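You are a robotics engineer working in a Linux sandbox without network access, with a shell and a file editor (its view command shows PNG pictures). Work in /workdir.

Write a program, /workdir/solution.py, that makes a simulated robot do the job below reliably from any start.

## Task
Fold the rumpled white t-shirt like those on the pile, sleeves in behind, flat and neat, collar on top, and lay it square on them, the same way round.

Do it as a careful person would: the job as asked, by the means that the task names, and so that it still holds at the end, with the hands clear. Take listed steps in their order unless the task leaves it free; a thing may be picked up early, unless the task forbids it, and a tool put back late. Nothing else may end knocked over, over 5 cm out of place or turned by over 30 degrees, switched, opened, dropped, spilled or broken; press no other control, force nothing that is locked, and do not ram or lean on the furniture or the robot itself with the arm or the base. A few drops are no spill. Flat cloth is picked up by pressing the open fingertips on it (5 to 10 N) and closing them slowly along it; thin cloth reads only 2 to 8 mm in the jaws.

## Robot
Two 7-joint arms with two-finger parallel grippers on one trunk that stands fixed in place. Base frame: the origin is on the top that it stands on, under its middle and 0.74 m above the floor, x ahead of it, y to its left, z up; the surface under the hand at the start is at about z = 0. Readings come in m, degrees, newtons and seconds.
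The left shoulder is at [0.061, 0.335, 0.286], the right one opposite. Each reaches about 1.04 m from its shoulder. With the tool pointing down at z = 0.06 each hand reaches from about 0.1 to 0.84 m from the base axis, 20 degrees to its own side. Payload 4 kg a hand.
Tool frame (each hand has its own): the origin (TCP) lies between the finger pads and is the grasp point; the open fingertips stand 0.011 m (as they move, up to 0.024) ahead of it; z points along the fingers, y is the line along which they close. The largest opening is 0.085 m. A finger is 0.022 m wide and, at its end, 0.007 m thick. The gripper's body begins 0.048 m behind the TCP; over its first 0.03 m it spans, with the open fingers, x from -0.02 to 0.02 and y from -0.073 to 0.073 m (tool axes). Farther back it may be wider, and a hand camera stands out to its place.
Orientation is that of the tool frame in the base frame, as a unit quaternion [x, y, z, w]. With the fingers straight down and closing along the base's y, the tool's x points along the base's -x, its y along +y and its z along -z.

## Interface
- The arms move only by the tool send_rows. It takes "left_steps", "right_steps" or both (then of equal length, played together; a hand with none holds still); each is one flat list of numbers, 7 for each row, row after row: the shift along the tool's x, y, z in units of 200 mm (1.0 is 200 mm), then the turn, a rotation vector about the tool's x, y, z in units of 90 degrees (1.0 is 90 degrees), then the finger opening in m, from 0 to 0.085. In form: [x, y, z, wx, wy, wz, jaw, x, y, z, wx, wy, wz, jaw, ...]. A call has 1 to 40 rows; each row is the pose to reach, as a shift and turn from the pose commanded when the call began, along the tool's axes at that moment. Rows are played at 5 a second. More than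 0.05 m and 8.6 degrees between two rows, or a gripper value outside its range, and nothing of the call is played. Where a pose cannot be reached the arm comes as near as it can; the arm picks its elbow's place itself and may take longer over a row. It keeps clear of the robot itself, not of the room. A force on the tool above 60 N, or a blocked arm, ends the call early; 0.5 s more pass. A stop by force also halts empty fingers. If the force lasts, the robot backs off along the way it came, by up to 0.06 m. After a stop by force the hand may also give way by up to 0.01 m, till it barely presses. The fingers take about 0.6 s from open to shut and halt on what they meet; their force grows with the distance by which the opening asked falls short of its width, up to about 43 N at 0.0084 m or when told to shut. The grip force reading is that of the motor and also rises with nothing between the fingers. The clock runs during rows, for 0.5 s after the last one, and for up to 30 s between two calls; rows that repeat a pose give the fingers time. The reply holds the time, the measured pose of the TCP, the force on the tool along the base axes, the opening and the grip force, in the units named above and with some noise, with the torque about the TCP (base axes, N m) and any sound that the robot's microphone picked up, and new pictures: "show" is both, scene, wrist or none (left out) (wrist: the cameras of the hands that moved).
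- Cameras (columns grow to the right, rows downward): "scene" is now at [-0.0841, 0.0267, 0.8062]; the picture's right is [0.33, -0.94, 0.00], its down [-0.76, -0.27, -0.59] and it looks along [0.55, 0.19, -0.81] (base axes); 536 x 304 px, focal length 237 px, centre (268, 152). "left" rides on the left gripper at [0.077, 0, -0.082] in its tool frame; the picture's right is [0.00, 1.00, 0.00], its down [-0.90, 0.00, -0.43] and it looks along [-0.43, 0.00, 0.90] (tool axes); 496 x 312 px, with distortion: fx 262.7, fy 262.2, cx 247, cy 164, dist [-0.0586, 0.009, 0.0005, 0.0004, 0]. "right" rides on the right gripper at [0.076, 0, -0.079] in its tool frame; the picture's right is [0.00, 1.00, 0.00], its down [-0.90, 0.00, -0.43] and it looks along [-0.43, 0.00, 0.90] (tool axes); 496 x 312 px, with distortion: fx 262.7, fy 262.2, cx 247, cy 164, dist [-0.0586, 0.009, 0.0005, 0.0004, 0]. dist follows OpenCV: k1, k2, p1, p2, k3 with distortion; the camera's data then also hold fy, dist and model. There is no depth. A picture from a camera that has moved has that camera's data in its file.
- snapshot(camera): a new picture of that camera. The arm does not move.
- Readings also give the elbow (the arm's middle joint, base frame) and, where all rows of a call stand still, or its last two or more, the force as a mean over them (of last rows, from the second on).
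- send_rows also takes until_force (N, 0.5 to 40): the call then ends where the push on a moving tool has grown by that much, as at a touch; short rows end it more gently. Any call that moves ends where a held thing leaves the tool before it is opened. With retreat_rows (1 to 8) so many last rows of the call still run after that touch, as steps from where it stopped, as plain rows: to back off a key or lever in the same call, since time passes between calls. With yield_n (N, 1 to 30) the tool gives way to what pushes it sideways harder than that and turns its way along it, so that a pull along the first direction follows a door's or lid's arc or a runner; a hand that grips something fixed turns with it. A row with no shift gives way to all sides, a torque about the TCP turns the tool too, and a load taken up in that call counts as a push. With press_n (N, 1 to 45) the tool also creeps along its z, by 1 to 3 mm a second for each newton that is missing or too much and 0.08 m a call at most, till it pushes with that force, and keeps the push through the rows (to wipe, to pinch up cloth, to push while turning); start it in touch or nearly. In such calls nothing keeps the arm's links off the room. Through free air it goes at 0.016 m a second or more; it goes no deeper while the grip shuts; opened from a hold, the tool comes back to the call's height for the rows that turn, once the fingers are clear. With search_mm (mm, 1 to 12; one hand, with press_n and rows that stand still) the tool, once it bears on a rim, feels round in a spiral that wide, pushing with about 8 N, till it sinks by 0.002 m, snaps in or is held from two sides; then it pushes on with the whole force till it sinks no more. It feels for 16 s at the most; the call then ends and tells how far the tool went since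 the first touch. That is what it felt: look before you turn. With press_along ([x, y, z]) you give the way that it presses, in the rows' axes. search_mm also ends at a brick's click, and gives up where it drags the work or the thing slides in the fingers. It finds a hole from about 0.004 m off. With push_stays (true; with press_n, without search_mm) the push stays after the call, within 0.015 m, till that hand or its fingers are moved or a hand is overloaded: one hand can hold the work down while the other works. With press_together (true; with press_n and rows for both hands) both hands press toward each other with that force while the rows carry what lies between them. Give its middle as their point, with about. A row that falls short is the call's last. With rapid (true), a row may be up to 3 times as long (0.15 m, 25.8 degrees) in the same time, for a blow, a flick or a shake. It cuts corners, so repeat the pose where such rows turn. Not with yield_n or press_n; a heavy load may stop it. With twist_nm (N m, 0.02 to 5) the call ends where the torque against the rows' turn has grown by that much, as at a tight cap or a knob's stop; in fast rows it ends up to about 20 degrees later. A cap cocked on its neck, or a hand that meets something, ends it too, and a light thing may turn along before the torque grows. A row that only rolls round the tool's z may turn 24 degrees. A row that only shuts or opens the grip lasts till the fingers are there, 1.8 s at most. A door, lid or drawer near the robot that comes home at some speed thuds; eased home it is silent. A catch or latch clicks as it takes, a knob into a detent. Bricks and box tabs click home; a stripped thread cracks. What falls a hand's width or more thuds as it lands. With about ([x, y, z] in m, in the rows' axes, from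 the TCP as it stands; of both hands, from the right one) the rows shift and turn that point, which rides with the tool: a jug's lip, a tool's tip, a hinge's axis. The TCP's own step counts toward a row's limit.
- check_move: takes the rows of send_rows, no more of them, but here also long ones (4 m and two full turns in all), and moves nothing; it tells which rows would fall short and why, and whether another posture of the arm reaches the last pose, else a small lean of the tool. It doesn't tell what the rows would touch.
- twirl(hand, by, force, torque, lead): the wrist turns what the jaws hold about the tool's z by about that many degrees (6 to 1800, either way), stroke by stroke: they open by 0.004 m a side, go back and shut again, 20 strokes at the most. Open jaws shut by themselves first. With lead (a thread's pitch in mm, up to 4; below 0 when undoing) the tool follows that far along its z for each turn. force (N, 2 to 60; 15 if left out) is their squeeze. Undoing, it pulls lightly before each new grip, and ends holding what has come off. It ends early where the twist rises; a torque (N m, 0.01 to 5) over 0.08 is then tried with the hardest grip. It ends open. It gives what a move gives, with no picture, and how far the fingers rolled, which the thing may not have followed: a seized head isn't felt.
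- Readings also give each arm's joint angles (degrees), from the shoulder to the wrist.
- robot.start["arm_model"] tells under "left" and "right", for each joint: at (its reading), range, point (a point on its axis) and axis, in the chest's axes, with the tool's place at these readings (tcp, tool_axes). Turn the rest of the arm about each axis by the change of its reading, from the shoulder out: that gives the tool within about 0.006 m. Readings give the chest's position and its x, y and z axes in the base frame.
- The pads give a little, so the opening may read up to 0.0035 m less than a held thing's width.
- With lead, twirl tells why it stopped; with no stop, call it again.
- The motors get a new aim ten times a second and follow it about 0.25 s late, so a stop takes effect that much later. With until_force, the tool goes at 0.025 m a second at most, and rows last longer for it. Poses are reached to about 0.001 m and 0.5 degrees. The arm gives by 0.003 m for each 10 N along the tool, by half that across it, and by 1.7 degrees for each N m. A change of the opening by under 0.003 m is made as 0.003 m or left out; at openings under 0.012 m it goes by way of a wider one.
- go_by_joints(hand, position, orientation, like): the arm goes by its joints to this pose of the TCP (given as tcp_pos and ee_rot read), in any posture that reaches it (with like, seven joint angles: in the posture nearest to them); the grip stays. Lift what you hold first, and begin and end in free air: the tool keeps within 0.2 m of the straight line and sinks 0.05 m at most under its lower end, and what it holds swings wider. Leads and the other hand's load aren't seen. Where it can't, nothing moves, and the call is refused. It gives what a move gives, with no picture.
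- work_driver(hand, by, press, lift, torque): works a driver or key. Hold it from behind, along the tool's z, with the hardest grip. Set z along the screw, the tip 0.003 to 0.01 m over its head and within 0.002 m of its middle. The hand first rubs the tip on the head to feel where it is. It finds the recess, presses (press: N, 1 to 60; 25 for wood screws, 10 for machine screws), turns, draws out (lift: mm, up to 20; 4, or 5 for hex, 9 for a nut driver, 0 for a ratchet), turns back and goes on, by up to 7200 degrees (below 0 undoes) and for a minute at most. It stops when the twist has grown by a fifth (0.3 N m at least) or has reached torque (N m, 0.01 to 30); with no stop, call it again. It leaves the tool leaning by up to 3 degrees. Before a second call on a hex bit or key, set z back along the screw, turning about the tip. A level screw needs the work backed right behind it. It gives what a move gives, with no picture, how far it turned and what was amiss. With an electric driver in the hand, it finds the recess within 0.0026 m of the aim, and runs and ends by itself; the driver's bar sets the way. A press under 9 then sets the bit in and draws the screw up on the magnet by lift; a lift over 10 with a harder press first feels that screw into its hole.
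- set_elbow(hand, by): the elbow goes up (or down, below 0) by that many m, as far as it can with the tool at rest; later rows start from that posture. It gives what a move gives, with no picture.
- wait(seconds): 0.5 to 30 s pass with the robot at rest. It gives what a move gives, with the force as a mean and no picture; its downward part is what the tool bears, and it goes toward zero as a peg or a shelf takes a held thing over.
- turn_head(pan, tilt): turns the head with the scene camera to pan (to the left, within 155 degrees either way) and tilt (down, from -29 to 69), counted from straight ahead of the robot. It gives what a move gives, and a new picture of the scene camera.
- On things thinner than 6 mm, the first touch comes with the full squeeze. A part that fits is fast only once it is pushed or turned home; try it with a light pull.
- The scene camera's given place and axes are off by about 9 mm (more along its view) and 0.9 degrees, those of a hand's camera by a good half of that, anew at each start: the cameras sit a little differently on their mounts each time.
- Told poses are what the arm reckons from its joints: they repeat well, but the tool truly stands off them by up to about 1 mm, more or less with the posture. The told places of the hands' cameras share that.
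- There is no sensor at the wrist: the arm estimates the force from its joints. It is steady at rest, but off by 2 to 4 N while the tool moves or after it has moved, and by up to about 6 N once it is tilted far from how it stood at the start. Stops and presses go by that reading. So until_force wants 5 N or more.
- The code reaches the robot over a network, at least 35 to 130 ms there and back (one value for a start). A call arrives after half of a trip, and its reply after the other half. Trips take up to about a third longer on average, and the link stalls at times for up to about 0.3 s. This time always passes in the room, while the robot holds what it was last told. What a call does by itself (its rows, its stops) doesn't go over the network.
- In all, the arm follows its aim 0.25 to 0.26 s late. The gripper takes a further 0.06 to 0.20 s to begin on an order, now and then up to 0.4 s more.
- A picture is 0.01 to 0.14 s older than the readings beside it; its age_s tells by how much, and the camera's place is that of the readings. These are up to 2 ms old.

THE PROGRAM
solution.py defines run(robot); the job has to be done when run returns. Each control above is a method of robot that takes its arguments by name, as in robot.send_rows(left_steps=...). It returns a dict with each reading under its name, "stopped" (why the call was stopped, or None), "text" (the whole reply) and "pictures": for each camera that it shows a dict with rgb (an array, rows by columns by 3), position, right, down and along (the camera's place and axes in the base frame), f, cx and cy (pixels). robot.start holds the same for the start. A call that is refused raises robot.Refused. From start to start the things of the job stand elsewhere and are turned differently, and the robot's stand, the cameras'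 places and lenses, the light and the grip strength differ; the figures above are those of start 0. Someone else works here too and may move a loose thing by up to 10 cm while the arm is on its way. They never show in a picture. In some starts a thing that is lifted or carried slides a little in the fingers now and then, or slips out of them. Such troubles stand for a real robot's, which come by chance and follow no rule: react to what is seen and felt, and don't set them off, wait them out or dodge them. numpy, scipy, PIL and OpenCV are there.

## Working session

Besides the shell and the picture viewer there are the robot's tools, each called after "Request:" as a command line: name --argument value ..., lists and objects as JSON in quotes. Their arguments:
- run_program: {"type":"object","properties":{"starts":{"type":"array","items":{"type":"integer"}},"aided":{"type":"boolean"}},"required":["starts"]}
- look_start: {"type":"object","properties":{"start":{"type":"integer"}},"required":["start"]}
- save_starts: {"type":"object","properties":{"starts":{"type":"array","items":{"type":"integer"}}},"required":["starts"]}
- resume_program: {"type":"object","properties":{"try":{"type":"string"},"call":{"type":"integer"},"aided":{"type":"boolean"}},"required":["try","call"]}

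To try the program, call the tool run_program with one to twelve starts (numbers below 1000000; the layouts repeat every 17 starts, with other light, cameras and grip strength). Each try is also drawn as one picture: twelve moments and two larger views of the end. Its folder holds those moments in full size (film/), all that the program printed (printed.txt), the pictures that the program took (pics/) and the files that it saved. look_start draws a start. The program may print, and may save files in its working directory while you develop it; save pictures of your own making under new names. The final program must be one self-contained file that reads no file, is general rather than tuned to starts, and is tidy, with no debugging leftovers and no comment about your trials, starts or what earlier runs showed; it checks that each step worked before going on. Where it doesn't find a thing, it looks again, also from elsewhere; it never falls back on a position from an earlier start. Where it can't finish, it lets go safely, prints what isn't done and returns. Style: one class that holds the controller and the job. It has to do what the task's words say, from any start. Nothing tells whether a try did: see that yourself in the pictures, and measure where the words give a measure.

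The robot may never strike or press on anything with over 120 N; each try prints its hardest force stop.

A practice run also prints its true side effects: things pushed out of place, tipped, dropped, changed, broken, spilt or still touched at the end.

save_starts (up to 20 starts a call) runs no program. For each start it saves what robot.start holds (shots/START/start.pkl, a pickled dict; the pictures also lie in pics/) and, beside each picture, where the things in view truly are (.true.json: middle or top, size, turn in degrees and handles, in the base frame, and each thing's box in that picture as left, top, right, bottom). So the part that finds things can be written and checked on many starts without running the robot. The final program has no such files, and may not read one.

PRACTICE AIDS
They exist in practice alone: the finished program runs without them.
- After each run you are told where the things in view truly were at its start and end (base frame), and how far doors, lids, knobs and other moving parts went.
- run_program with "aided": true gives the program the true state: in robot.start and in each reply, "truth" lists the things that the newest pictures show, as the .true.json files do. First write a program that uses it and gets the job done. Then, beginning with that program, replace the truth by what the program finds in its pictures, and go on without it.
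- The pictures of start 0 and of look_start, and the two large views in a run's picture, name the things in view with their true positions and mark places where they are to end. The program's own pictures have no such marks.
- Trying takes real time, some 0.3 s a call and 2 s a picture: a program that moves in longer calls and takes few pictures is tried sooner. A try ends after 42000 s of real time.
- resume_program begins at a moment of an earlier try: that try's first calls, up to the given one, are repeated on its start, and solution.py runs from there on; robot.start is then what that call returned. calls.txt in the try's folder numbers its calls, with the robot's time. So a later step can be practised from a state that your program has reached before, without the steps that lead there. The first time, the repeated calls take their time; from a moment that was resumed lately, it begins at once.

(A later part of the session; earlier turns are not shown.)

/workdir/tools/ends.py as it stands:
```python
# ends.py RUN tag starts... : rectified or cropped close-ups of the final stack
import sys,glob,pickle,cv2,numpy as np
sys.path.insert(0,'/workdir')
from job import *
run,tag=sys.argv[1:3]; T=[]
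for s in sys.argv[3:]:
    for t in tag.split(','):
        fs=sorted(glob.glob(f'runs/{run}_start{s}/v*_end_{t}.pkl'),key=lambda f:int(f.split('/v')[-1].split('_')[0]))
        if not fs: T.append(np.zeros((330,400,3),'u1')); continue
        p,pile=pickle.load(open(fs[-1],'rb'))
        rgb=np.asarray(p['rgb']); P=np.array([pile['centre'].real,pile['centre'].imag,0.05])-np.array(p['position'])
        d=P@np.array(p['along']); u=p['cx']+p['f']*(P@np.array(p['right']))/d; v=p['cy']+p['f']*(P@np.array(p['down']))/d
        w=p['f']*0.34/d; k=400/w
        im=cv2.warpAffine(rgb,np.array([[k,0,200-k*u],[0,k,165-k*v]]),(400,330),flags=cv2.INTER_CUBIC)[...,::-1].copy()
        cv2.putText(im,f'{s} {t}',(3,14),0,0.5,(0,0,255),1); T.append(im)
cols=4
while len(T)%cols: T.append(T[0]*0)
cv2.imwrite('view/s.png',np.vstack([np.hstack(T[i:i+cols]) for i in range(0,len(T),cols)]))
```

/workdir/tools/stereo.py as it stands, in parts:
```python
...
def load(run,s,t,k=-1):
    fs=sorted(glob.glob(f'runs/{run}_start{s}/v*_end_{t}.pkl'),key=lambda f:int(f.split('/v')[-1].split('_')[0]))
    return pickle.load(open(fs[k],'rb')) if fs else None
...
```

```bash
cd /workdir && grep -a -n "^pile\|FELT\|^edges" runs/034_start531/log.txt | cut -c1-160 | head -30; ls runs/034_start531/pics/*.png | sed 's/.*\///' | tr '\n' ' ' | cut -c1-2500; cat tools/sheet.py
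```

```text
7:edges [(45, 0.375, False), (135, 1.055, True), (-135, 0.44, True), (-45, 0.705, False)]
21:pilebox ['pile_in_view', 'measure_pile'] (0.473,-0.280) 49 0.212x0.181 z 0.035 fill 0.94 []
32:pilebox ['pile_in_view', 'measure_pile'] (0.470,-0.280) 49 0.219x0.187 z 0.022 fill 0.94 []
33:pile (0.470,-0.280) -131 0.219x0.187 top 0.027
68:pilebox ['pile_has_moved', 'survey'] (0.469,-0.282) -131 0.219x0.187 z 0.022 fill 0.94 []
79:FELT 0.027 -> 0.0382
84:pilebox ['pile_in_view', 'survey'] (0.471,-0.282) 49 0.213x0.182 z 0.033 fill 0.94 []
475:pilebox ['pile_has_moved', 'stack'] (0.471,-0.281) -131 0.213x0.182 z 0.033 fill 0.94 []
731:pilebox ['pile_has_moved', 'look'] (0.362,-0.256) -151 0.356x0.368 z 0.033 fill 0.52 []
742:pilebox ['pile_has_moved', 'look'] (0.406,-0.287) -85 0.256x0.359 z 0.033 fill 0.66 []
770:pilebox ['pile_has_moved', 'look'] (0.408,-0.287) -86 0.258x0.362 z 0.033 fill 0.69 []
790:pilebox ['pile_has_moved', 'look'] (0.408,-0.285) -86 0.260x0.362 z 0.033 fill 0.67 []
936:pilebox ['pile_has_moved', 'look'] (0.367,-0.344) -154 0.435x0.205 z 0.033 fill 0.80 []
993:pilebox ['pile_has_moved', 'look'] (0.400,-0.171) -174 0.342x0.491 z 0.033 fill 0.49 []
1006:pilebox ['pile_has_moved', 'look'] (0.413,-0.334) -153 0.346x0.185 z 0.033 fill 0.90 []
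1061:pilebox ['pile_has_moved', 'look'] (0.400,-0.171) -174 0.342x0.490 z 0.033 fill 0.49 []
1072:pilebox ['pile_has_moved', 'look'] (0.413,-0.334) -150 0.345x0.191 z 0.033 fill 0.88 []
1128:pilebox ['pile_has_moved', 'look'] (0.395,-0.338) -155 0.382x0.201 z 0.033 fill 0.82 []
1141:pilebox ['pile_has_moved', 'look'] (0.392,-0.333) -153 0.380x0.209 z 0.033 fill 0.82 []
1179:pilebox ['pile_has_moved', 'look'] (0.426,-0.175) -91 0.477x0.336 z 0.033 fill 0.49 []
1209:pilebox ['pile_has_moved', 'look'] (0.349,-0.188) -150 0.317x0.503 z 0.033 fill 0.47 []
1255:pilebox ['pile_has_moved', 'look'] (0.358,-0.344) -153 0.452x0.214 z 0.033 fill 0.80 []
1281:pilebox ['pile_has_moved', 'look'] (0.388,-0.355) -173 0.493x0.243 z 0.033 fill 0.63 []
1307:pilebox ['pile_has_moved', 'look'] (0.414,-0.353) -174 0.441x0.239 z 0.033 fill 0.64 []
1334:pilebox ['pile_has_moved', 'look'] (0.443,-0.345) -135 0.315x0.274 z 0.033 fill 0.62 []
1391:pilebox ['pile_has_moved', 'look'] (0.363,-0.216) -152 0.373x0.560 z 0.033 fill 0.49 []
1402:pilebox ['pile_has_moved', 'look'] (0.388,-0.275) -148 0.384x0.439 z 0.033 fill 0.55 []
1439:pilebox ['pile_has_moved', 'look'] (0.363,-0.215) -152 0.373x0.560 z 0.033 fill 0.49 []
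1450:pilebox ['pile_has_moved', 'look'] (0.361,-0.212) -152 0.373x0.553 z 0.033 fill 0.49 []
1459:pilebox ['pile_has_moved', 'look'] (0.361,-0.212) -152 0.373x0.553 z 0.033 fill 0.49 []
000_left.png 000_right.png 000_scene.png 001_scene.png 002_scene.png 003_scene.png 004_scene.png 005_scene.png 006_scene.png 007_scene.png 008_scene.png 013_right.png 015_right.png 019_right.png 021_right.png 022_scene.png 023_scene.png 024_scene.png 028_left.png 031_left.png 034_left.png 039_right.png 042_right.png 045_right.png 048_right.png 055_right.png 059_left.png 063_right.png 072_left.png 076_left.png 076_right.png 083_left.png 087_left.png 093_left.png 095_left.png 099_left.png 099_right.png 106_left.png 108_left.png 113_left.png 113_right.png 121_left.png 124_left.png 126_right.png 133_left.png 137_left.png 137_right.png 143_left.png 147_left.png 147_right.png 155_left.png 159_left.png 159_right.png 168_right.png 172_left.png 176_left.png 176_right.png 185_left.png 189_left.png 189_right.png 198_left.png 201_left.png 201_right.png 207_left.png 210_left.png 213_left.png 213_right.png 220_left.png 224_left.png 224_right.png 230_right.png 233_left.png 235_left.png 239_right.png 246_left.png 250_left.png 250_right.png 257_left.png 260_left.png 260_right.png 274_right.png 278_right.png 286_left.png 290_right.png 293_left.png 293_right.png 300_left.png 303_right.png 311_left.png 314_right.png 321_left.png 325_left.png 325_right.png 338_left.png 341_left.png 345_right.png 347_right.png 350_left.png 350_right.png 356_left.png 359_right.png 364_left.png 368_right.png 371_left.png 376_left.png 378_left.png 382_right.png 394_left.png 397_right.png 409_left.png 413_right.png 424_right.png 426_right.png 434_left.png 436_left.png 440_right.png 446_right.png 448_right.png 452_left.png 452_right.png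 460_right.png 462_right.png 465_left.png 468_left.png 471_left.png 471_right.png 477_left.png 480_left.png 480_right.png 485_right.png 487_right.png 490_left.png 492_left.png 495_left.png 495_right.png 501_left.png 505_right.png 512_left.png 514_left.png 517_right.png 520_left.png 523_left.png 523_right.png 533_left.png 536_right.png 539_left.png 544_right.png 546_right.png 549_right.png 553_right.png 556_left.png 559_right.png 566_left.png 568_left.png 571_right.png 578_left.png 580_left.png 583_right.png 590_left.png 592_left.png 596_left.png 596_right.png 602_left.png 604_right.png 607_left.png 607_right.png 613_left.png 616_left.png 616_right.png 624_left.png 626_right.png 629_left.png 631_left.png 634_right.png 642_left.png 645_right.png 647_right.png 650_right.png 652_left.png 654_right.png 657_right.png 669_left.png 672_left.png 675_right.png 686_left.png 689_
import sys,glob,cv2,numpy as np,os
# sheet.py out scale cols files...
out,sc,cols=sys.argv[1],float(sys.argv[2]),int(sys.argv[3]); T=[]
for f in sys.argv[4:]:
    im=cv2.imread(f)
    if im is None: continue
    im=cv2.resize(im,None,fx=sc,fy=sc,interpolation=cv2.INTER_AREA if sc<1 else cv2.INTER_CUBIC)
    cv2.putText(im,f.replace('runs/','').replace('pics/','').replace('start','').replace('.png',''),(3,12),0,0.42,(0,0,255),1); T.append(im)
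H=max(t.shape[0] for t in T); W=max(t.shape[1] for t in T)
T=[cv2.copyMakeBorder(t,0,H-t.shape[0],0,W-t.shape[1],0) for t in T]
while len(T)%cols: T.append(T[0]*0)
cv2.imwrite(out,np.vstack([np.hstack(T[i:i+cols]) for i in range(0,len(T),cols)]))
```

```bash
cd /workdir && P=runs/034_start531/pics; python3 tools/sheet.py view/s.png 1 3 $P/257_left.png $P/260_right.png $P/260_left.png $P/274_right.png $P/278_right.png $P/286_left.png $P/246_left.png $P/250_right.png $P/290_right.png; sed -n 640,676p runs/034_start531/log.txt | cut -c1-200; grep -n "^ *2[5-8][0-9]" runs/034_start531/calls.txt | cut -c1-100 | sed -n 8,32p
```

```text
laid by shoulders drag 0.065 cost 16.0 best folding place cost 26.01
HANDLE draw_out cost 1.1 total -1.0 {'right': ['(0.259,0.149)', 10, '(0.277,-0.431)', 103, 10]}
[261] t=818.6 real=14 go_by_joints travel<approach<handle<draw_out
     l [0.543, 0.199, 0.3] F[-1.3, -0.7, 1.7] w0.0847 g0.0 q[15, 27, 1, 72, 0, 80, 0]
[262] t=827.5 real=17 go_by_joints travel<approach<handle<draw_out
     r [0.244, 0.148, 0.125] F[-0.7, 2.5, -1.4] w0.03 g0.1 q[68, 33, 2, 99, -9, 40, -148]
[263] t=828.3 real=2 1 move<approach<handle<draw_out
     r [0.245, 0.149, 0.125] F[-0.9, 2.5, -1.2] w0.03 g0.0 q[67, 33, 2, 98, -9, 40, -147]
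[265] t=831.1 real=33 11 move<go<pinch<handle
     r [0.259, 0.15, 0.029] F[-1.9, 2.5, 3.6] w0.0029 g4.7 q[64, 44, 0, 102, -10, 26, -145]
[266] t=834.9 real=50 16 move<handle<draw_out<spread_out
     r [0.157, 0.003, 0.5] F[-1.1, 1.2, -2.0] w0.0029 g4.3 q[61, 3, -8, 69, -5, 103, -95]
[267] t=840.2 real=134 22 move<handle<draw_out<spread_out
     r [0.288, -0.46, 0.127] F[-2.2, 0.7, -0.9] w0.0296 g0.1 q[-15, 16, 10, 128, 5, 43, 35]
[268] t=844.1 real=9 go_by_joints travel<shoot_from<watch<look
     l [0.201, -0.165, 0.457] F[1.3, 0.1, 1.7] w0.0847 g0.0 q[72, 14, -3, 65, 1, 81, 0]
[269] t=846.6 real=6 go_by_joints travel<shoot_from<watch<look
     r [0.408, -0.422, 0.3] F[-1.3, 3.8, -1.0] w0.0296 g0.1 q[-13, 8, 2, 99, 0, 73, 0]
[270] t=847.4 real=3 1 move<shoot_from<watch<look
     l [0.201, -0.165, 0.457] F[1.3, 0.0, 1.6] w0.0847 g0.0 q[72, 14, -3, 65, 1, 81, 0]
LOOK (0.227,-0.251) area 0.057 cut 0
HANDLE draw_out cost 2.8 total 5.3 {'right': ['(0.196,-0.076)', 10, '(0.277,-0.431)', -178, 10]}
[271] t=851.7 real=11 go_by_joints travel<approach<handle<draw_out
     l [0.469, 0.041, 0.3] F[0.6, -1.3, 1.2] w0.0847 g0.0 q[34, 27, -1, 72, 0, 81, 0]
[272] t=858.8 real=18 go_by_joints travel<approach<handle<draw_out
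     r [0.189, -0.063, 0.125] F[-0.8, 2.4, -1.6] w0.0296 g0.1 q[62, 16, -2, 129, 1, 36, 128]
[273] t=859.6 real=3 1 move<approach<handle<draw_out
     r [0.189, -0.062, 0.124] F[-0.2, 1.7, -1.8] w0.0296 g0.1 q[62, 16, -2, 129, 1, 35, 128]
[275] t=862.4 real=39 11 move<go<pinch<handle
     r [0.196, -0.076, 0.027] F[-2.4, 3.8, 1.8] w0.0029 g27.7 q[48, 35, -9, 129, -4, 24, 142]
   audit ['handle', 'draw_out', 'spread_out']: left 0.0@0 right 3.3@10 clash 0.0@0 of 44
[276] t=865.1 real=40 10 move<handle<draw_out<spread_out
     r [0.181, -0.071, 0.376] F[-1.3, -0.6, -0.2] w0.0025 g28.0 q[60, 0, -2, 94, -2, 91, 70]
[277] t=873.0 real=108 34 move<handle<draw_out<spread_out
     r [0.285, -0.46, 0.125] F[-1.7, 0.9, -0.8] w0.0304 g0.1 q[-2, 17, 27, 130, -2, 42, 44]
[278] t=876.3 real=6 go_by_joints travel<shoot_from<watch<look
     r [0.408, -0.422, 0.3] F[0.1, 1.5, -1.6] w0.0304 g0.0 q[-14, 8, 2, 99, 0, 73, 1]
257:257 803.3 s send_rows
258:258 807.3 s go_by_joints
259:259 809.7 s go_by_joints
260:260 810.9 s send_rows
261:261 818.6 s go_by_joints
262:262 827.5 s go_by_joints
263:263 828.3 s send_rows
264:264 828.3 s check_move
265:265 831.1 s send_rows
266:266 834.9 s send_rows
267:267 840.2 s send_rows
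268:268 844.1 s go_by_joints
269:269 846.6 s go_by_joints
270:270 847.4 s send_rows
271:271 851.7 s go_by_joints
272:272 858.8 s go_by_joints
273:273 859.6 s send_rows
274:274 859.6 s check_move
275:275 862.4 s send_rows
276:276 865.1 s send_rows
277:277 873.0 s send_rows
278:278 876.3 s go_by_joints
279:279 878.9 s go_by_joints
280:280 879.6 s send_rows
281:281 888.6 s go_by_joints
```

View /workdir/view/s.png

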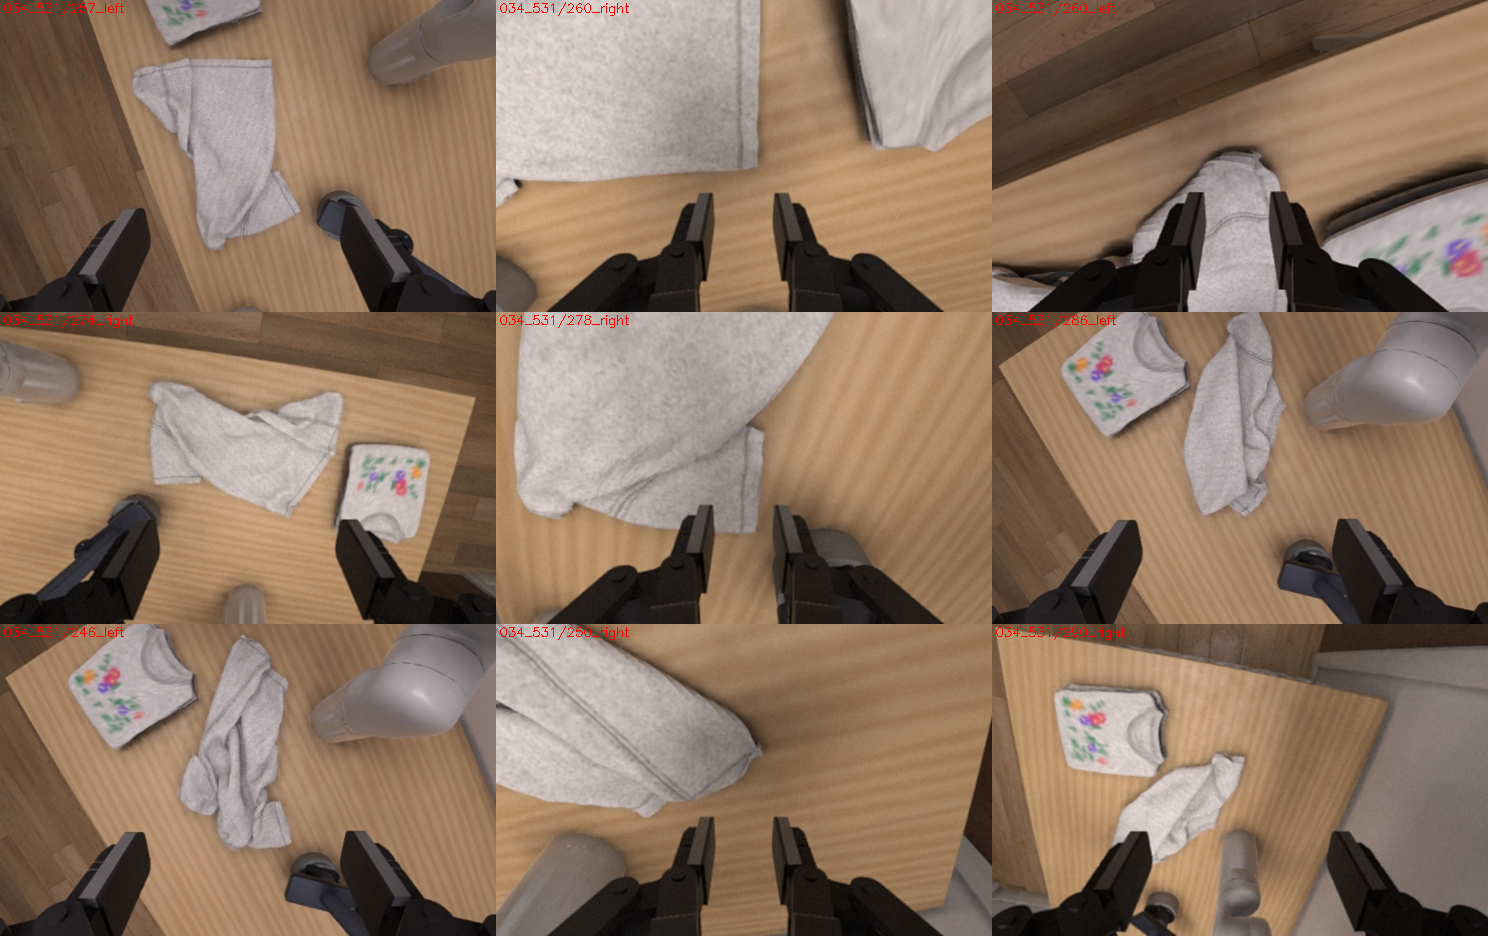

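```bash
cd /workdir && P=runs/034_start531/pics; python3 tools/sheet.py view/s.png 1 3 $P/300_left.png $P/303_right.png $P/311_left.png $P/314_right.png $P/321_left.png $P/325_right.png $P/338_left.png $P/341_left.png $P/345_right.png; python3 - <<'EOF'
import json,glob
for n in (286,290,293,300,303,311,314,321,325,338,341,345):
    for f in sorted(glob.glob(f'/workdir/runs/034_start531/pics/{n}_*.json')):
        J=json.load(open(f)); print(f[-14:],[round(x,2) for x in J['position']],{k:v for k,v in J.items() if 'time' in k})
EOF
```

```text
/286_left.json [0.21, -0.21, 0.56] {}
290_right.json [0.43, -0.59, 0.56] {}
/293_left.json [0.32, -0.05, 0.21] {}
293_right.json [0.35, -0.45, 0.19] {}
/300_left.json [0.31, -0.02, 0.56] {}
303_right.json [0.25, 0.06, 0.19] {}
/311_left.json [0.21, -0.21, 0.56] {}
314_right.json [0.11, -0.08, 0.21] {}
/321_left.json [0.21, -0.21, 0.56] {}
/325_left.json [0.3, 0.02, 0.21] {}
325_right.json [0.36, -0.43, 0.19] {}
/338_left.json [0.24, -0.25, 0.56] {}
/341_left.json [0.43, -0.22, 0.42] {}
345_right.json [0.48, -0.5, 0.56] {}
```

View /workdir/view/s.png

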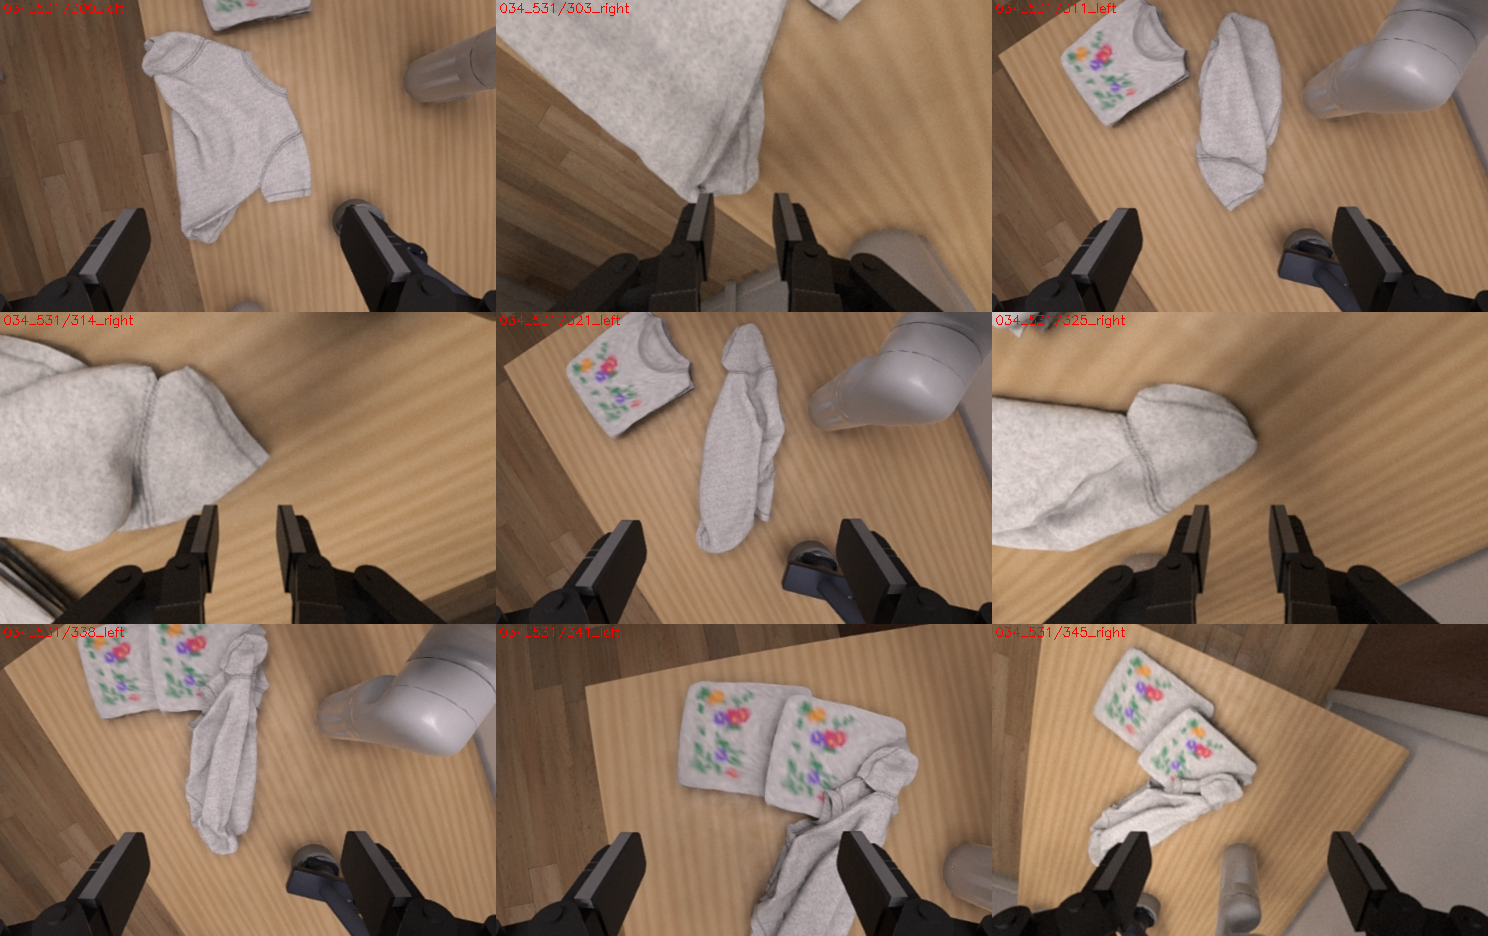

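```bash
cd /workdir && python3 tools/ends.py 034 obl,side1,side2,low 528 537 535 532
```

```text
(no output)
```

View /workdir/view/s.png

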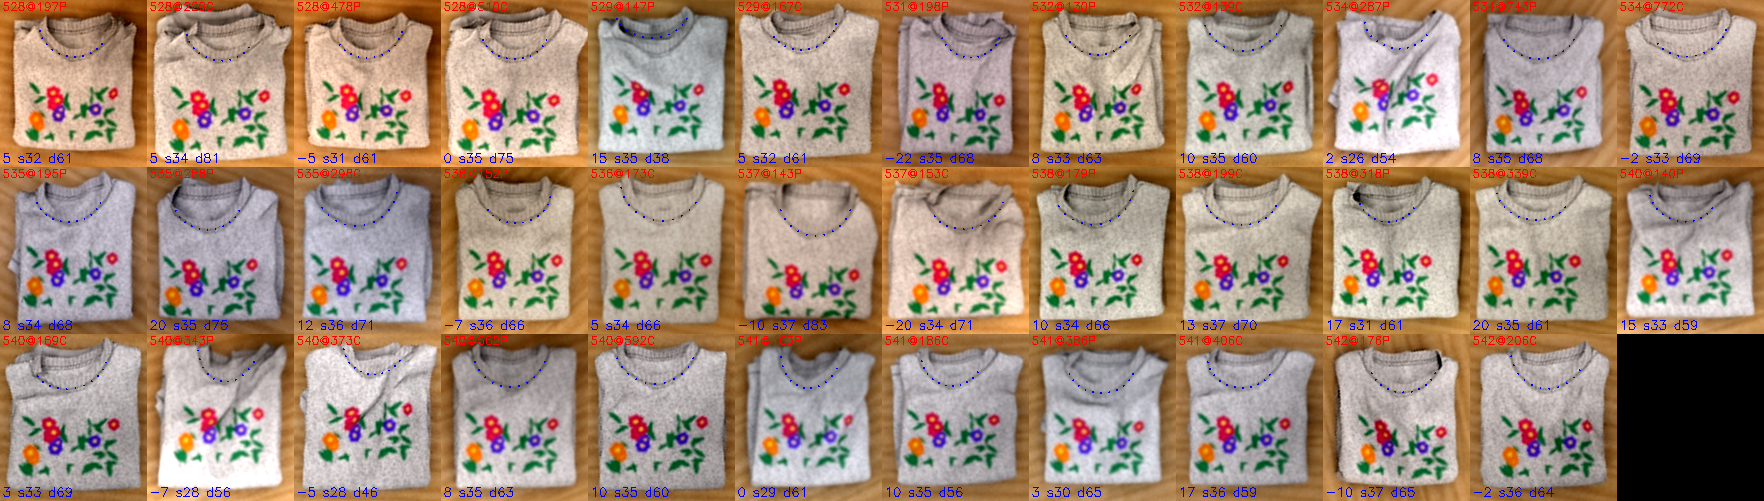

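```bash
cd /workdir && python3 tools/collars.py 034 PC && cp view/s.png view/s2.png; python3 tools/faults.py 034; grep -a "^FELT" runs/034*/log.txt | cut -c14-
```

```text
528 197 P plea0.00 bulg0.19 corn0.43 midd0.18 coll0.03 size0.48 
528 229 C plea2.50 bulg0.69 corn0.71 midd0.18 coll0.94 size0.67 <<<
528 478 P plea0.00 bulg0.26 corn0.57 midd0.21 coll0.03 size0.51 
528 510 C plea0.00 bulg1.03 corn0.79 midd0.39 coll0.68 size0.83 <<<
529 147 P plea0.00 bulg0.25 corn0.64 midd0.68 coll-1.02 size0.33 
529 167 C plea0.00 bulg0.63 corn0.79 midd0.53 coll0.03 size0.75 
531 198 P plea0.00 bulg0.43 corn0.43 midd1.01 coll0.34 size0.42 <<<
532 130 P plea0.16 bulg0.26 corn0.43 midd0.35 coll0.11 size0.38 
532 139 C plea0.08 bulg0.15 corn0.43 midd0.45 coll0.00 size0.29 
534 287 P plea0.25 bulg0.99 corn0.79 midd0.15 coll-0.31 size0.33 
534 743 P plea0.00 bulg0.22 corn0.29 midd0.34 coll0.34 size0.43 
534 772 C plea0.00 bulg0.48 corn0.71 midd0.18 coll0.37 size0.13 
535 195 P plea0.00 bulg0.73 corn1.00 midd0.34 coll0.34 size0.13 
535 288 P plea0.00 bulg0.27 corn0.64 midd0.90 coll0.68 size0.33 
535 298 C plea0.00 bulg0.31 corn0.57 midd0.72 coll0.48 size0.33 
536 152 P plea0.03 bulg0.36 corn0.50 midd0.29 coll0.25 size0.46 
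536 173 C plea0.00 bulg0.38 corn0.64 midd0.29 coll0.25 size0.08 
537 143 P plea0.00 bulg0.54 corn0.57 midd0.45 coll1.02 size0.67 <<<
537 153 C plea0.00 bulg0.43 corn0.50 midd0.86 coll0.48 size0.79 
538 179 P plea0.00 bulg0.54 corn0.86 midd0.55 coll0.25 size0.42 
538 199 C plea0.31 bulg1.12 corn1.00 midd0.71 coll0.45 size0.58 <<<
538 318 P plea0.00 bulg0.19 corn0.50 midd0.74 coll0.03 size0.44 
538 339 C plea0.00 bulg0.39 corn0.71 midd0.86 coll0.03 size0.58 
540 140 P plea0.00 bulg0.24 corn0.50 midd0.63 coll-0.09 size0.47 
540 169 C plea1.88 bulg0.51 corn0.64 midd0.22 coll0.37 size0.63 <<<
540 343 P plea0.41 bulg0.45 corn0.64 midd0.27 coll-0.20 size0.13 
540 373 C plea2.66 bulg0.47 corn0.64 midd0.27 coll-0.65 size0.46 <<<
540 562 P plea0.00 bulg0.16 corn0.43 midd0.34 coll0.11 size0.17 
540 592 C plea0.00 bulg0.29 corn0.43 midd0.45 coll0.00 size0.38 
541 163 P plea0.00 bulg0.20 corn0.64 midd0.12 coll0.03 size0.43 
541 186 C plea0.00 bulg0.36 corn0.71 midd0.41 coll-0.20 size0.58 
541 386 P plea0.09 bulg0.53 corn0.71 midd0.35 coll0.23 size0.48 
541 406 C plea0.47 bulg0.37 corn0.64 midd0.74 coll-0.09 size0.58 
542 176 P plea0.00 bulg0.26 corn0.50 midd0.45 coll0.23 size0.46 
542 206 C plea0.00 bulg0.50 corn0.71 midd0.25 coll0.14 size0.29 
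t528/log.txt:FELT 0.037 -> 0.0396
t529/log.txt:FELT 0.037 -> 0.0381
t531/log.txt:FELT 0.027 -> 0.0382
t532/log.txt:FELT 0.045 -> 0.0374
t534/log.txt:FELT 0.051 -> 0.0395
t535/log.txt:FELT 0.037 -> 0.0379
t536/log.txt:FELT 0.039 -> 0.0401
t537/log.txt:FELT 0.031 -> 0.0372
t538/log.txt:FELT 0.033 -> 0.0383
t540/log.txt:FELT 0.041 -> 0.0381
t541/log.txt:FELT 0.025 -> 0.0398
t542/log.txt:FELT 0.035 -> 0.0383
```

View /workdir/view/s2.png

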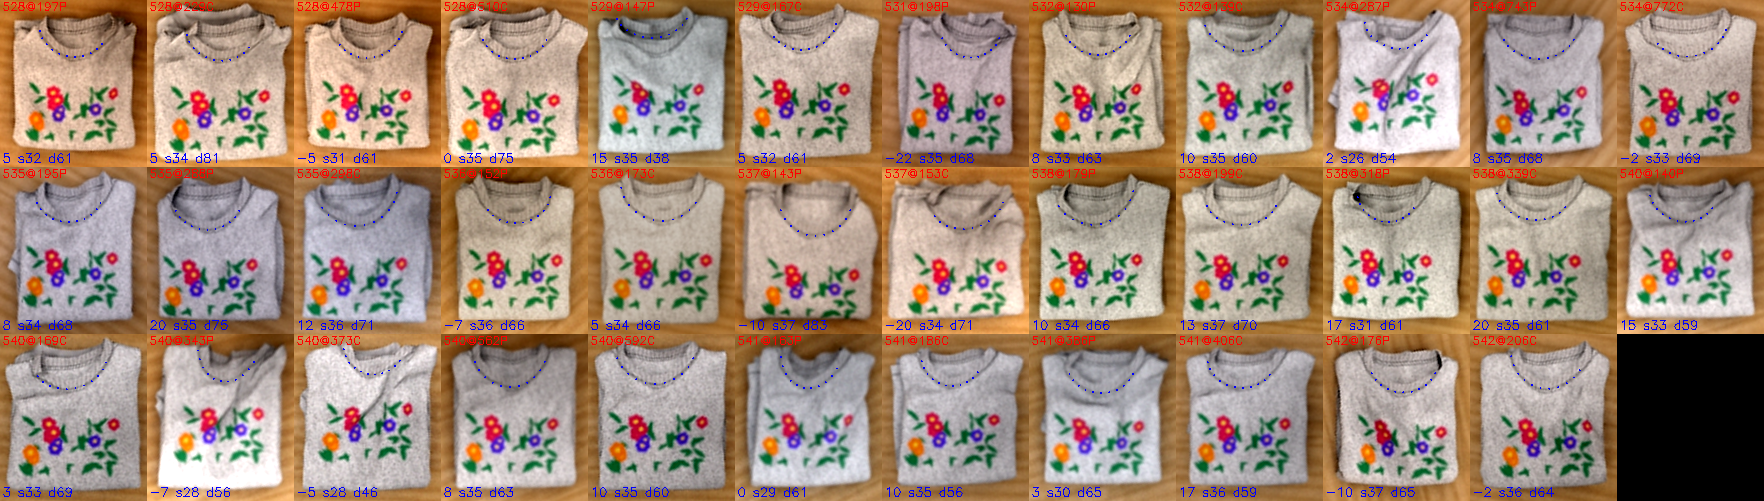

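```bash
cd /workdir && cat tools/stereo.py; time python3 tools/stereo.py 034 528 529 532 534 535 536 537 538 540 541 542
```

```text
import sys,glob,pickle,cv2,numpy as np
sys.path.insert(0,'/workdir')
from job import *
flat=ShirtFolder.flattened
def load(run,s,t,k=-1):
    fs=sorted(glob.glob(f'runs/{run}_start{s}/v*_end_{t}.pkl'),key=lambda f:int(f.split('/v')[-1].split('_')[0]))
    return pickle.load(open(fs[k],'rb')) if fs else None
def detail(p,cells,z):
    rgb,inside=flat(p,cells,z); g=np.log(rgb.mean(-1)+4)
    ok=inside&(rgb.max(-1)>70)
    d=cv2.GaussianBlur(g,(0,0),0.8)-cv2.GaussianBlur(g,(0,0),2.5)
    d=d/np.sqrt(cv2.GaussianBlur(d*d,(0,0),3)+1e-5)
    return d*grown(ok,-3),rgb
def volume(a,b,cells,zs,shift=0j):
    V=[]
    for z in zs:
        da,_=detail(a,cells,z); db,_=detail(b,cells+shift,z)
        V.append(cv2.GaussianBlur(da*db,(0,0),5))
    return np.array(V)
def relief(a,b,pile,zs=np.arange(0.035,0.115,0.002)):
    n=np.arange(-0.135,0.135,0.00125); m=np.arange(-0.115,0.115,0.00125)
    cells=pile['centre']+pile['way']*(-n[:,None]+1j*-m[None,:])
    across=1j*unit(place(np.array(a['position']))-place(np.array(b['position'])))
    best=max(((np.mean(V.max(0)[40:-40,40:-40]),sh,V) for sh in np.arange(-0.009,0.0091,0.0015) for V in [volume(a,b,cells,zs,sh*across)]),key=lambda t:t[0])
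    return cells,zs,best
if __name__=='__main__':
    T=[]
    for s in sys.argv[2:]:
        a,pile=load(sys.argv[1],s,'side0'); Vs=[]
        for t in ('side1','side2'):
            r=load(sys.argv[1],s,t)
            if not r: continue
            cells,zs,(sc,sh,V)=relief(a,r[0],pile); H=zs[V.argmax(0)]; C=V.max(0); good=C>0.45
            print(s,t,round(sc,2),round(sh,4),np.round(np.percentile(H[30:-30,25:-25][good[30:-30,25:-25]],[2,25,50,75,98]),3))
            im=cv2.applyColorMap(np.clip((H-np.median(H[good])+0.02)/0.04*255,0,255).astype('u1'),cv2.COLORMAP_JET); im[~good]=0
            Vs.append(im)
        rgb=flat(a,cells,0.066)[0].astype('u1')[...,::-1].copy(); cv2.putText(rgb,s,(3,14),0,0.5,(0,0,255),1)
        while len(Vs)<2: Vs.append(rgb*0)
        T.append(np.vstack([rgb]+Vs))
    cv2.imwrite('view/s.png',np.hstack(T))
528 side1 0.3 -0.003 [0.055 0.075 0.077 0.083 0.095]
528 side2 0.23 0.0015 [0.061 0.077 0.079 0.083 0.087]
529 side1 0.4 -0.0 [0.069 0.075 0.077 0.077 0.081]
529 side2 0.33 -0.0 [0.063 0.073 0.077 0.079 0.109]
532 side1 0.46 -0.0 [0.061 0.069 0.073 0.075 0.081]
532 side2 0.35 -0.0 [0.071 0.073 0.073 0.075 0.079]
534 side1 0.37 0.0015 [0.073 0.077 0.079 0.081 0.083]
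534 side2 0.35 -0.0 [0.075 0.079 0.081 0.083 0.087]
535 side1 0.41 -0.0 [0.065 0.071 0.073 0.075 0.077]
535 side2 0.32 -0.0 [0.063 0.071 0.075 0.077 0.079]
536 side1 0.35 -0.0 [0.075 0.075 0.075 0.077 0.079]
536 side2 0.46 -0.0 [0.059 0.069 0.071 0.073 0.075]
537 side1 0.42 -0.0 [0.057 0.059 0.065 0.071 0.073]
537 side2 0.32 -0.0 [0.051 0.053 0.059 0.063 0.067]
538 side1 0.42 0.0015 [0.059 0.061 0.063 0.067 0.071]
538 side2 0.45 -0.0 [0.061 0.063 0.065 0.069 0.075]
540 side1 0.36 -0.0015 [0.071 0.075 0.075 0.077 0.079]
540 side2 0.42 -0.0015 [0.061 0.071 0.073 0.073 0.081]
541 side1 0.41 -0.0 [0.053 0.057 0.059 0.061 0.067]
541 side2 0.44 -0.0 [0.047 0.055 0.057 0.059 0.065]
542 side1 0.4 -0.0 [0.059 0.065 0.069 0.071 0.075]
542 side2 0.46 -0.0015 [0.057 0.063 0.065 0.067 0.075]
real	1m32.546s
user	1m29.219s
sys	0m0.219s
```

View /workdir/view/s.png

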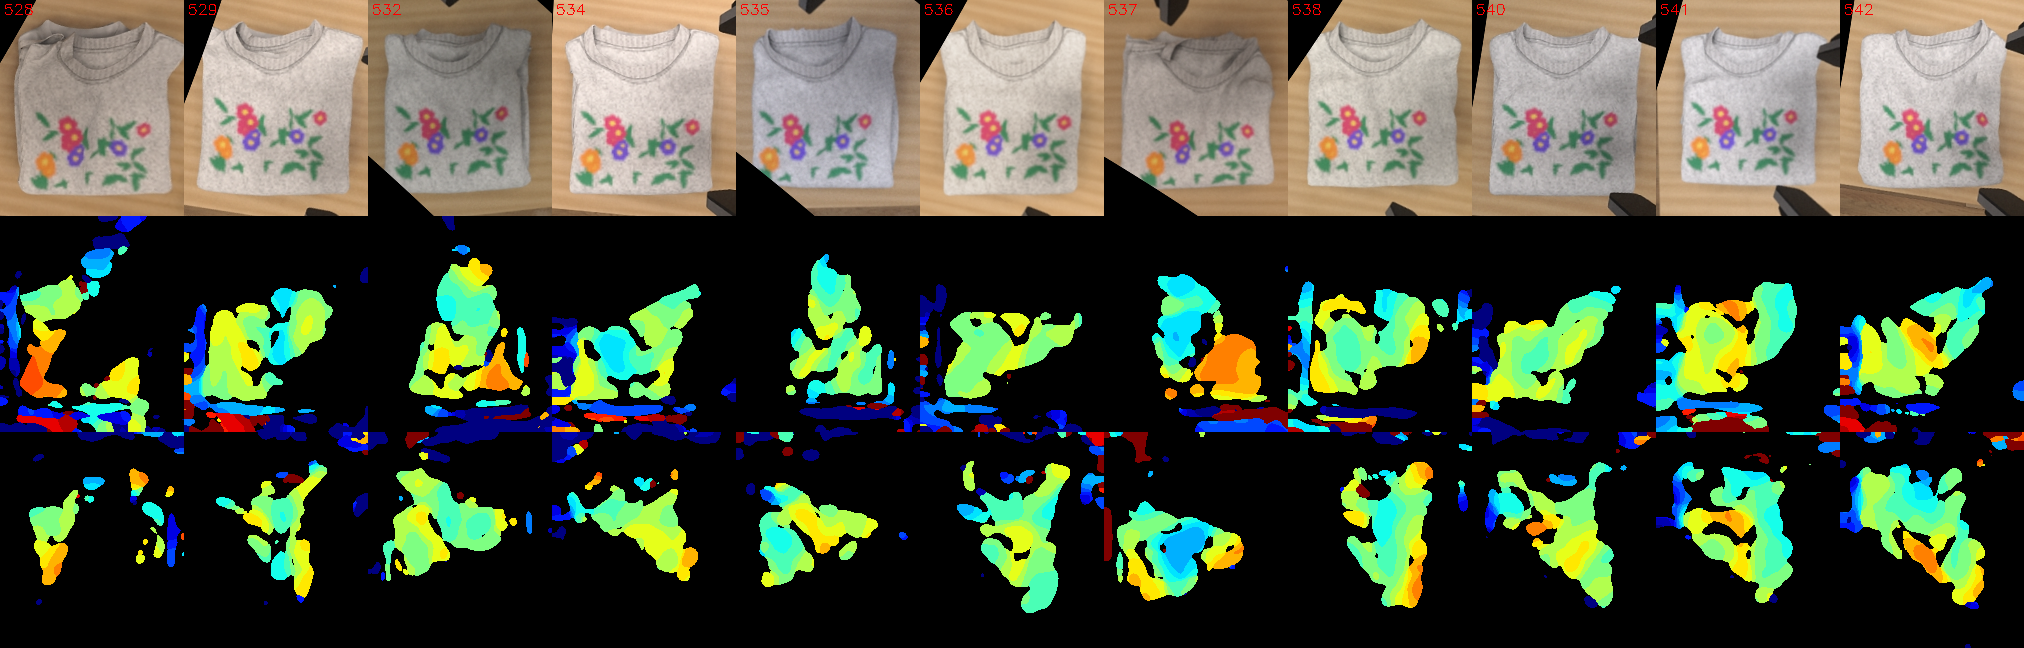

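```bash
cd /workdir && grep -a "^HANDLE\|^pairs\|^laid\|^crease\|^flat\|^SLID\|not good\|^edges\|^pile " runs/034_start534/log.txt | cut -c1-170 | sed -n 1,140p
```

```text
edges [(45, 1.02, False), (135, 0.365, False), (-135, 0.69, True), (-45, 0.43, True)]
edges [(45, 1.02, False), (135, 0.379, False), (-135, 0.69, True), (-45, 0.438, True)]
edges [(45, 1.052, False), (135, 0.379, False), (-135, 0.69, True), (-45, 0.434, True)]
pile (0.462,0.741) -44 0.216x0.185 top 0.051
flat m0.32 e11.7 shainf (0.016,0.576) 4
crease m0.63 e9.3 [4.52 0.  ]
pairs 
HANDLE draw_out cost 0.6 total -7.4 {'left': ['(0.357,0.418)', 0, '(0.345,-0.050)', -47, 0]}
HANDLE open_up cost 1.1 total 3.2 {'right': ['(0.327,-0.027)', 0, '(0.366,-0.059)', -34, 0], 'left': ['(0.352,0.344)', 10, '(0.592,0.237)', -34, 0]}
flat m0.54 e11.1 shainf (0.499,0.268) -93
crease m0.82 e7.9 [ 2.23 -0.01]
pairs 
HANDLE draw_out cost 0.5 total -5.1 {'left': ['(0.292,-0.021)', 0, '(0.133,-0.047)', 68, 0]}
HANDLE open_up cost 3.7 total 7.7 {'left': ['(0.142,-0.045)', 0, '(0.171,-0.069)', -11, 9], 'right': ['(0.468,0.238)', 10, '(0.547,0.143)', -11, 0]}
flat m0.67 e9.9 shainf (0.537,-0.007) 156
crease m0.89 e6.7 [ 0.79 -0.04]
pairs shoulders-down
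laid by shoulders drag 0.13 cost 21.4 best folding place cost 18.03
HANDLE draw_out cost 0.6 total -5.6 {'left': ['(0.338,0.299)', 10, '(0.151,-0.074)', -178, 0]}
HANDLE open_up cost 4.6 total 8.6 {'left': ['(0.155,-0.057)', 10, '(0.176,-0.066)', -13, 10], 'right': ['(0.460,0.229)', 0, '(0.540,0.139)', -13, 0]}
flat m0.79 e9.4 shainf (0.195,0.318) -61
crease m0.89 e7.5 [-0.11  0.11]
pairs hem-down
laid by hem drag 0.13 cost 55.2 best folding place cost 18.03
HANDLE draw_out cost 0.5 total -5.6 {'left': ['(0.491,0.163)', 0, '(0.345,-0.065)', -154, 0]}
HANDLE open_up cost 8.6 total 9.1 {'right': ['(0.316,-0.052)', 0, '(0.096,0.133)', -34, 0], 'left': ['(0.441,0.327)', 0, '(0.412,0.375)', -34, 0]}
flat m0.58 e12.9 shainf (0.475,0.204) -161
crease m0.81 e10.4 [3.85 0.05]
pairs shoulders-up
laid by shoulders drag 0.065 cost 9.6 best folding place cost 18.03
HANDLE lay_face_down cost 9.6 total 53.5 {'left': ['(0.404,0.038)', 0, '(0.439,0.267)', 2, 10], 'right': ['(0.158,0.081)', 0, '(0.187,0.300)', 2, 21]}
flat m0.93 e4.9 ple0.9 cor0.0 end0.0 sle0.0 pla0.6 (0.257,-0.086) 83
crease m0.94 e4.1 [4.6  0.18]
pairs hem-down
laid by hem drag 0.13 cost 10.6 best folding place cost 18.03
HANDLE fold_sides cost 2.8 total 2.8 {'right': ['(0.392,-0.073)', 10, '(0.307,-0.068)', 0, 0], 'left': ['(0.471,0.231)', 0, '(0.299,0.253)', 0, 20]}
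HANDLE fold_sides cost 7.3 total 8.7 {'right': ['(0.130,-0.050)', 0, '(0.209,-0.058)', 0, 0], 'left': ['(0.128,0.246)', 31, '(0.266,0.248)', 0, 20]}
HANDLE fold_in_half cost 5.1 total 14.5 {'left': ['(0.375,0.283)', 13, '(0.344,-0.012)', 0, 6], 'right': ['(0.227,0.295)', 9, '(0.188,0.005)', 0, 9]}
SLIDE (0.465,0.742) -> (0.412,0.459) loaded False
SLID None (0.411,0.461) -45
not good enough: the folded shirt is not neat (bulges)
SLIDE (0.411,0.461) -> (0.465,0.742) loaded False
SLID None (0.461,0.745) -42
flat m0.29 e11.4 shainf (-0.036,-0.011) 30
crease m0.47 e5.8 [1.53 0.02]
pairs 
HANDLE draw_out cost 0.5 total -5.1 {'left': ['(0.278,-0.023)', 0, '(0.133,-0.047)', -50, 0]}
HANDLE draw_out cost 0.6 total 0.6 {'left': ['(0.292,0.053)', 0, '(0.552,0.183)', -17, 0]}
HANDLE draw_out cost 0.5 total 0.5 {'left': ['(0.330,0.131)', 0, '(0.133,-0.047)', 22, 0]}
HANDLE open_up cost 6.1 total 6.5 {'left': ['(0.140,-0.047)', 0, '(0.031,0.145)', 5, 21], 'right': ['(0.469,0.155)', 0, '(0.336,0.379)', 5, 21]}
flat m0.62 e12.9 shainf (0.228,0.459) -90
crease m0.86 e6.9 [2.08 0.02]
pairs 
HANDLE draw_out cost 0.5 total -5.3 {'left': ['(0.333,0.098)', 0, '(0.133,-0.047)', -44, 0]}
HANDLE open_up cost 3.4 total 7.4 {'right': ['(0.141,-0.039)', 0, '(0.176,-0.066)', -8, 10], 'left': ['(0.468,0.219)', 0, '(0.540,0.139)', -8, 0]}
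flat m0.77 e9.4 shainf (0.195,0.298) -60
crease m0.91 e6.2 [6.46 0.09]
pairs hem-down
laid by hem drag 0.065 cost 17.0 best folding place cost 18.03
HANDLE draw_out cost 0.4 total -6.3 {'left': ['(0.518,0.132)', 0, '(0.151,-0.074)', -178, 0]}
HANDLE open_up cost 3.2 total 7.3 {'left': ['(0.153,-0.066)', 10, '(0.166,-0.072)', -4, 10], 'right': ['(0.520,0.184)', 0, '(0.553,0.146)', -4, 0]}
flat m0.72 e9.3 shainf (0.526,0.031) 162
crease m0.89 e6.5 [2.4  0.07]
pairs shoulders-down
laid by shoulders drag 0.065 cost 18.0 best folding place cost 18.03
HANDLE draw_out cost 1.7 total -4.5 {'left': ['(0.320,0.286)', 9, '(0.151,-0.074)', -179, 0]}
HANDLE draw_out cost 0.5 total 1.0 {'left': ['(0.418,0.170)', 10, '(0.151,-0.074)', -168, 0]}
HANDLE open_up cost 4.7 total 8.6 {'left': ['(0.159,-0.057)', 10, '(0.178,-0.065)', -21, 10], 'right': ['(0.423,0.262)', 9, '(0.540,0.139)', -21, 0]}
flat m0.67 e10.3 shainf (0.523,0.047) 164
crease m0.83 e9.2 [2.39 0.05]
pairs shoulders-down
laid by shoulders drag 0.065 cost 17.3 best folding place cost 18.03
HANDLE draw_out cost 0.5 total -6.1 {'left': ['(0.209,-0.040)', 0, '(0.133,-0.047)', -119, 0]}
HANDLE open_up cost 7.6 total 11.6 {'left': ['(0.115,-0.029)', 10, '(0.190,-0.058)', 1, 10], 'right': ['(0.459,0.155)', 10, '(0.528,0.132)', 1, 0]}
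flat m0.76 e9.3 shainf (0.227,0.271) -62
crease m0.91 e6.2 [-0.    0.08]
pairs hem-down
laid by hem drag 0.13 cost 36.4 best folding place cost 18.03
HANDLE draw_out cost 0.5 total -2.8 {'left': ['(0.552,0.111)', 0, '(0.133,-0.047)', -124, 0]}
HANDLE open_up cost 4.8 total 8.8 {'left': ['(0.143,-0.035)', 0, '(0.179,-0.064)', -10, 10], 'right': ['(0.457,0.231)', 10, '(0.539,0.138)', -10, 0]}
flat m0.77 e9.2 shainf (0.214,0.286) -61
crease m0.91 e5.9 [0.14 0.09]
pairs hem-down
laid by hem drag 0.065 cost 16.4 best folding place cost 18.03
HANDLE draw_out cost 0.5 total -6.2 {'left': ['(0.189,-0.031)', 0, '(0.133,-0.047)', 28, 0]}
HANDLE open_up cost 4.9 total 6.9 {'left': ['(0.152,-0.070)', 0, '(0.315,-0.136)', 15, 32], 'right': ['(0.443,0.151)', 0, '(0.545,0.144)', 15, 0]}
flat m0.73 e9.0 shainf (0.180,0.194) -38
crease m0.86 e8.0 [-0.    0.09]
pairs hem-down
laid by hem drag 0.13 cost 46.3 best folding place cost 18.03
HANDLE draw_out cost 0.5 total -6.9 {'left': ['(0.550,0.145)', 0, '(0.133,-0.047)', -98, 0]}
HANDLE open_up cost 5.6 total 7.7 {'right': ['(0.125,-0.031)', 0, '(0.345,-0.080)', 20, 10], 'left': ['(0.488,0.195)', 0, '(0.609,0.258)', 20, 0]}
flat m0.65 e10.7 shainf (0.631,0.174) -174
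crease m0.85 e9.3 [2.42 0.06]
pairs shoulders-down
laid by shoulders drag 0.13 cost 19.2 best folding place cost 18.03
HANDLE draw_out cost 0.5 total -6.8 {'left': ['(0.371,-0.045)', 0, '(0.133,-0.047)', -119, 0]}
HANDLE open_up cost 5.5 total 5.8 {'left': ['(0.130,-0.030)', 10, '(0.042,0.153)', 15, 21], 'right': ['(0.460,0.107)', 0, '(0.325,0.370)', 15, 21]}
flat m0.42 e13.0 shainf (-0.054,0.373) -18
crease m0.65 e11.3 [ 3.74 -0.02]
pairs 
HANDLE draw_out cost 0.6 total -3.9 {'left': ['(0.289,0.165)', 10, '(0.133,-0.047)', -142, 0]}
HANDLE open_up cost 3.3 total 7.3 {'left': ['(0.127,-0.029)', 10, '(0.166,-0.072)', 3, 10], 'right': ['(0.526,0.166)', 9, '(0.552,0.146)', 3, 0]}
flat m0.77 e8.9 shainf (0.297,-0.116) 82
crease m0.90 e6.9 [3.87 0.07]
pairs shoulders-down
laid by shoulders drag 0.065 cost 9.6 best folding place cost 18.03
HANDLE lay_face_down cost 9.6 total 53.0 {'right': ['(0.223,0.258)', 10, '(0.187,0.301)', 1, 21], 'left': ['(0.466,0.219)', 0, '(0.439,0.267)', 1, 10]}
flat m0.93 e5.3 ple0.0 cor0.6 end0.0 sle0.0 pla0.9 (0.256,-0.086) 81
crease m0.93 e4.9 [3.77 0.24]
pairs hem-down
laid by hem drag 0.13 cost 10.5 best folding place cost 18.03
HANDLE fold_sides cost 1.5 total 2.9 {'right': ['(0.380,-0.075)', 0, '(0.320,-0.066)', 0, 0], 'left': ['(0.519,0.195)', 0, '(0.283,0.238)', 0, 21]}
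HANDLE fold_sides cost 9.2 total 12.0 {'right': ['(0.131,-0.042)', 0, '(0.210,-0.055)', 0, 0], 'left': ['(0.112,0.246)', 32, '(0.312,0.235)', 0, 10]}
HANDLE fold_in_half cost 1.9 total 12.2 {'left': ['(0.387,0.276)', 6, '(0.343,-0.021)', 0, 0], 'right': ['(0.245,0.296)', 6, '(0.193,0.003)', 0, 0]}
SLIDE (0.460,0.745) -> (0.497,0.432) loaded False
SLID None (0.495,0.437) -41
HANDLE carry cost 6.5 total 9.4 {'left': ['(0.336,-0.018)', 12, '(0.588,0.449)', 59, 0], 'right': ['(0.193,0.009)', 21, '(0.490,0.337)', 59, 21]}
SLIDE (0.495,0.437) -> (0.465,0.742) loaded True
SLID None (0.454,0.740) -39
```

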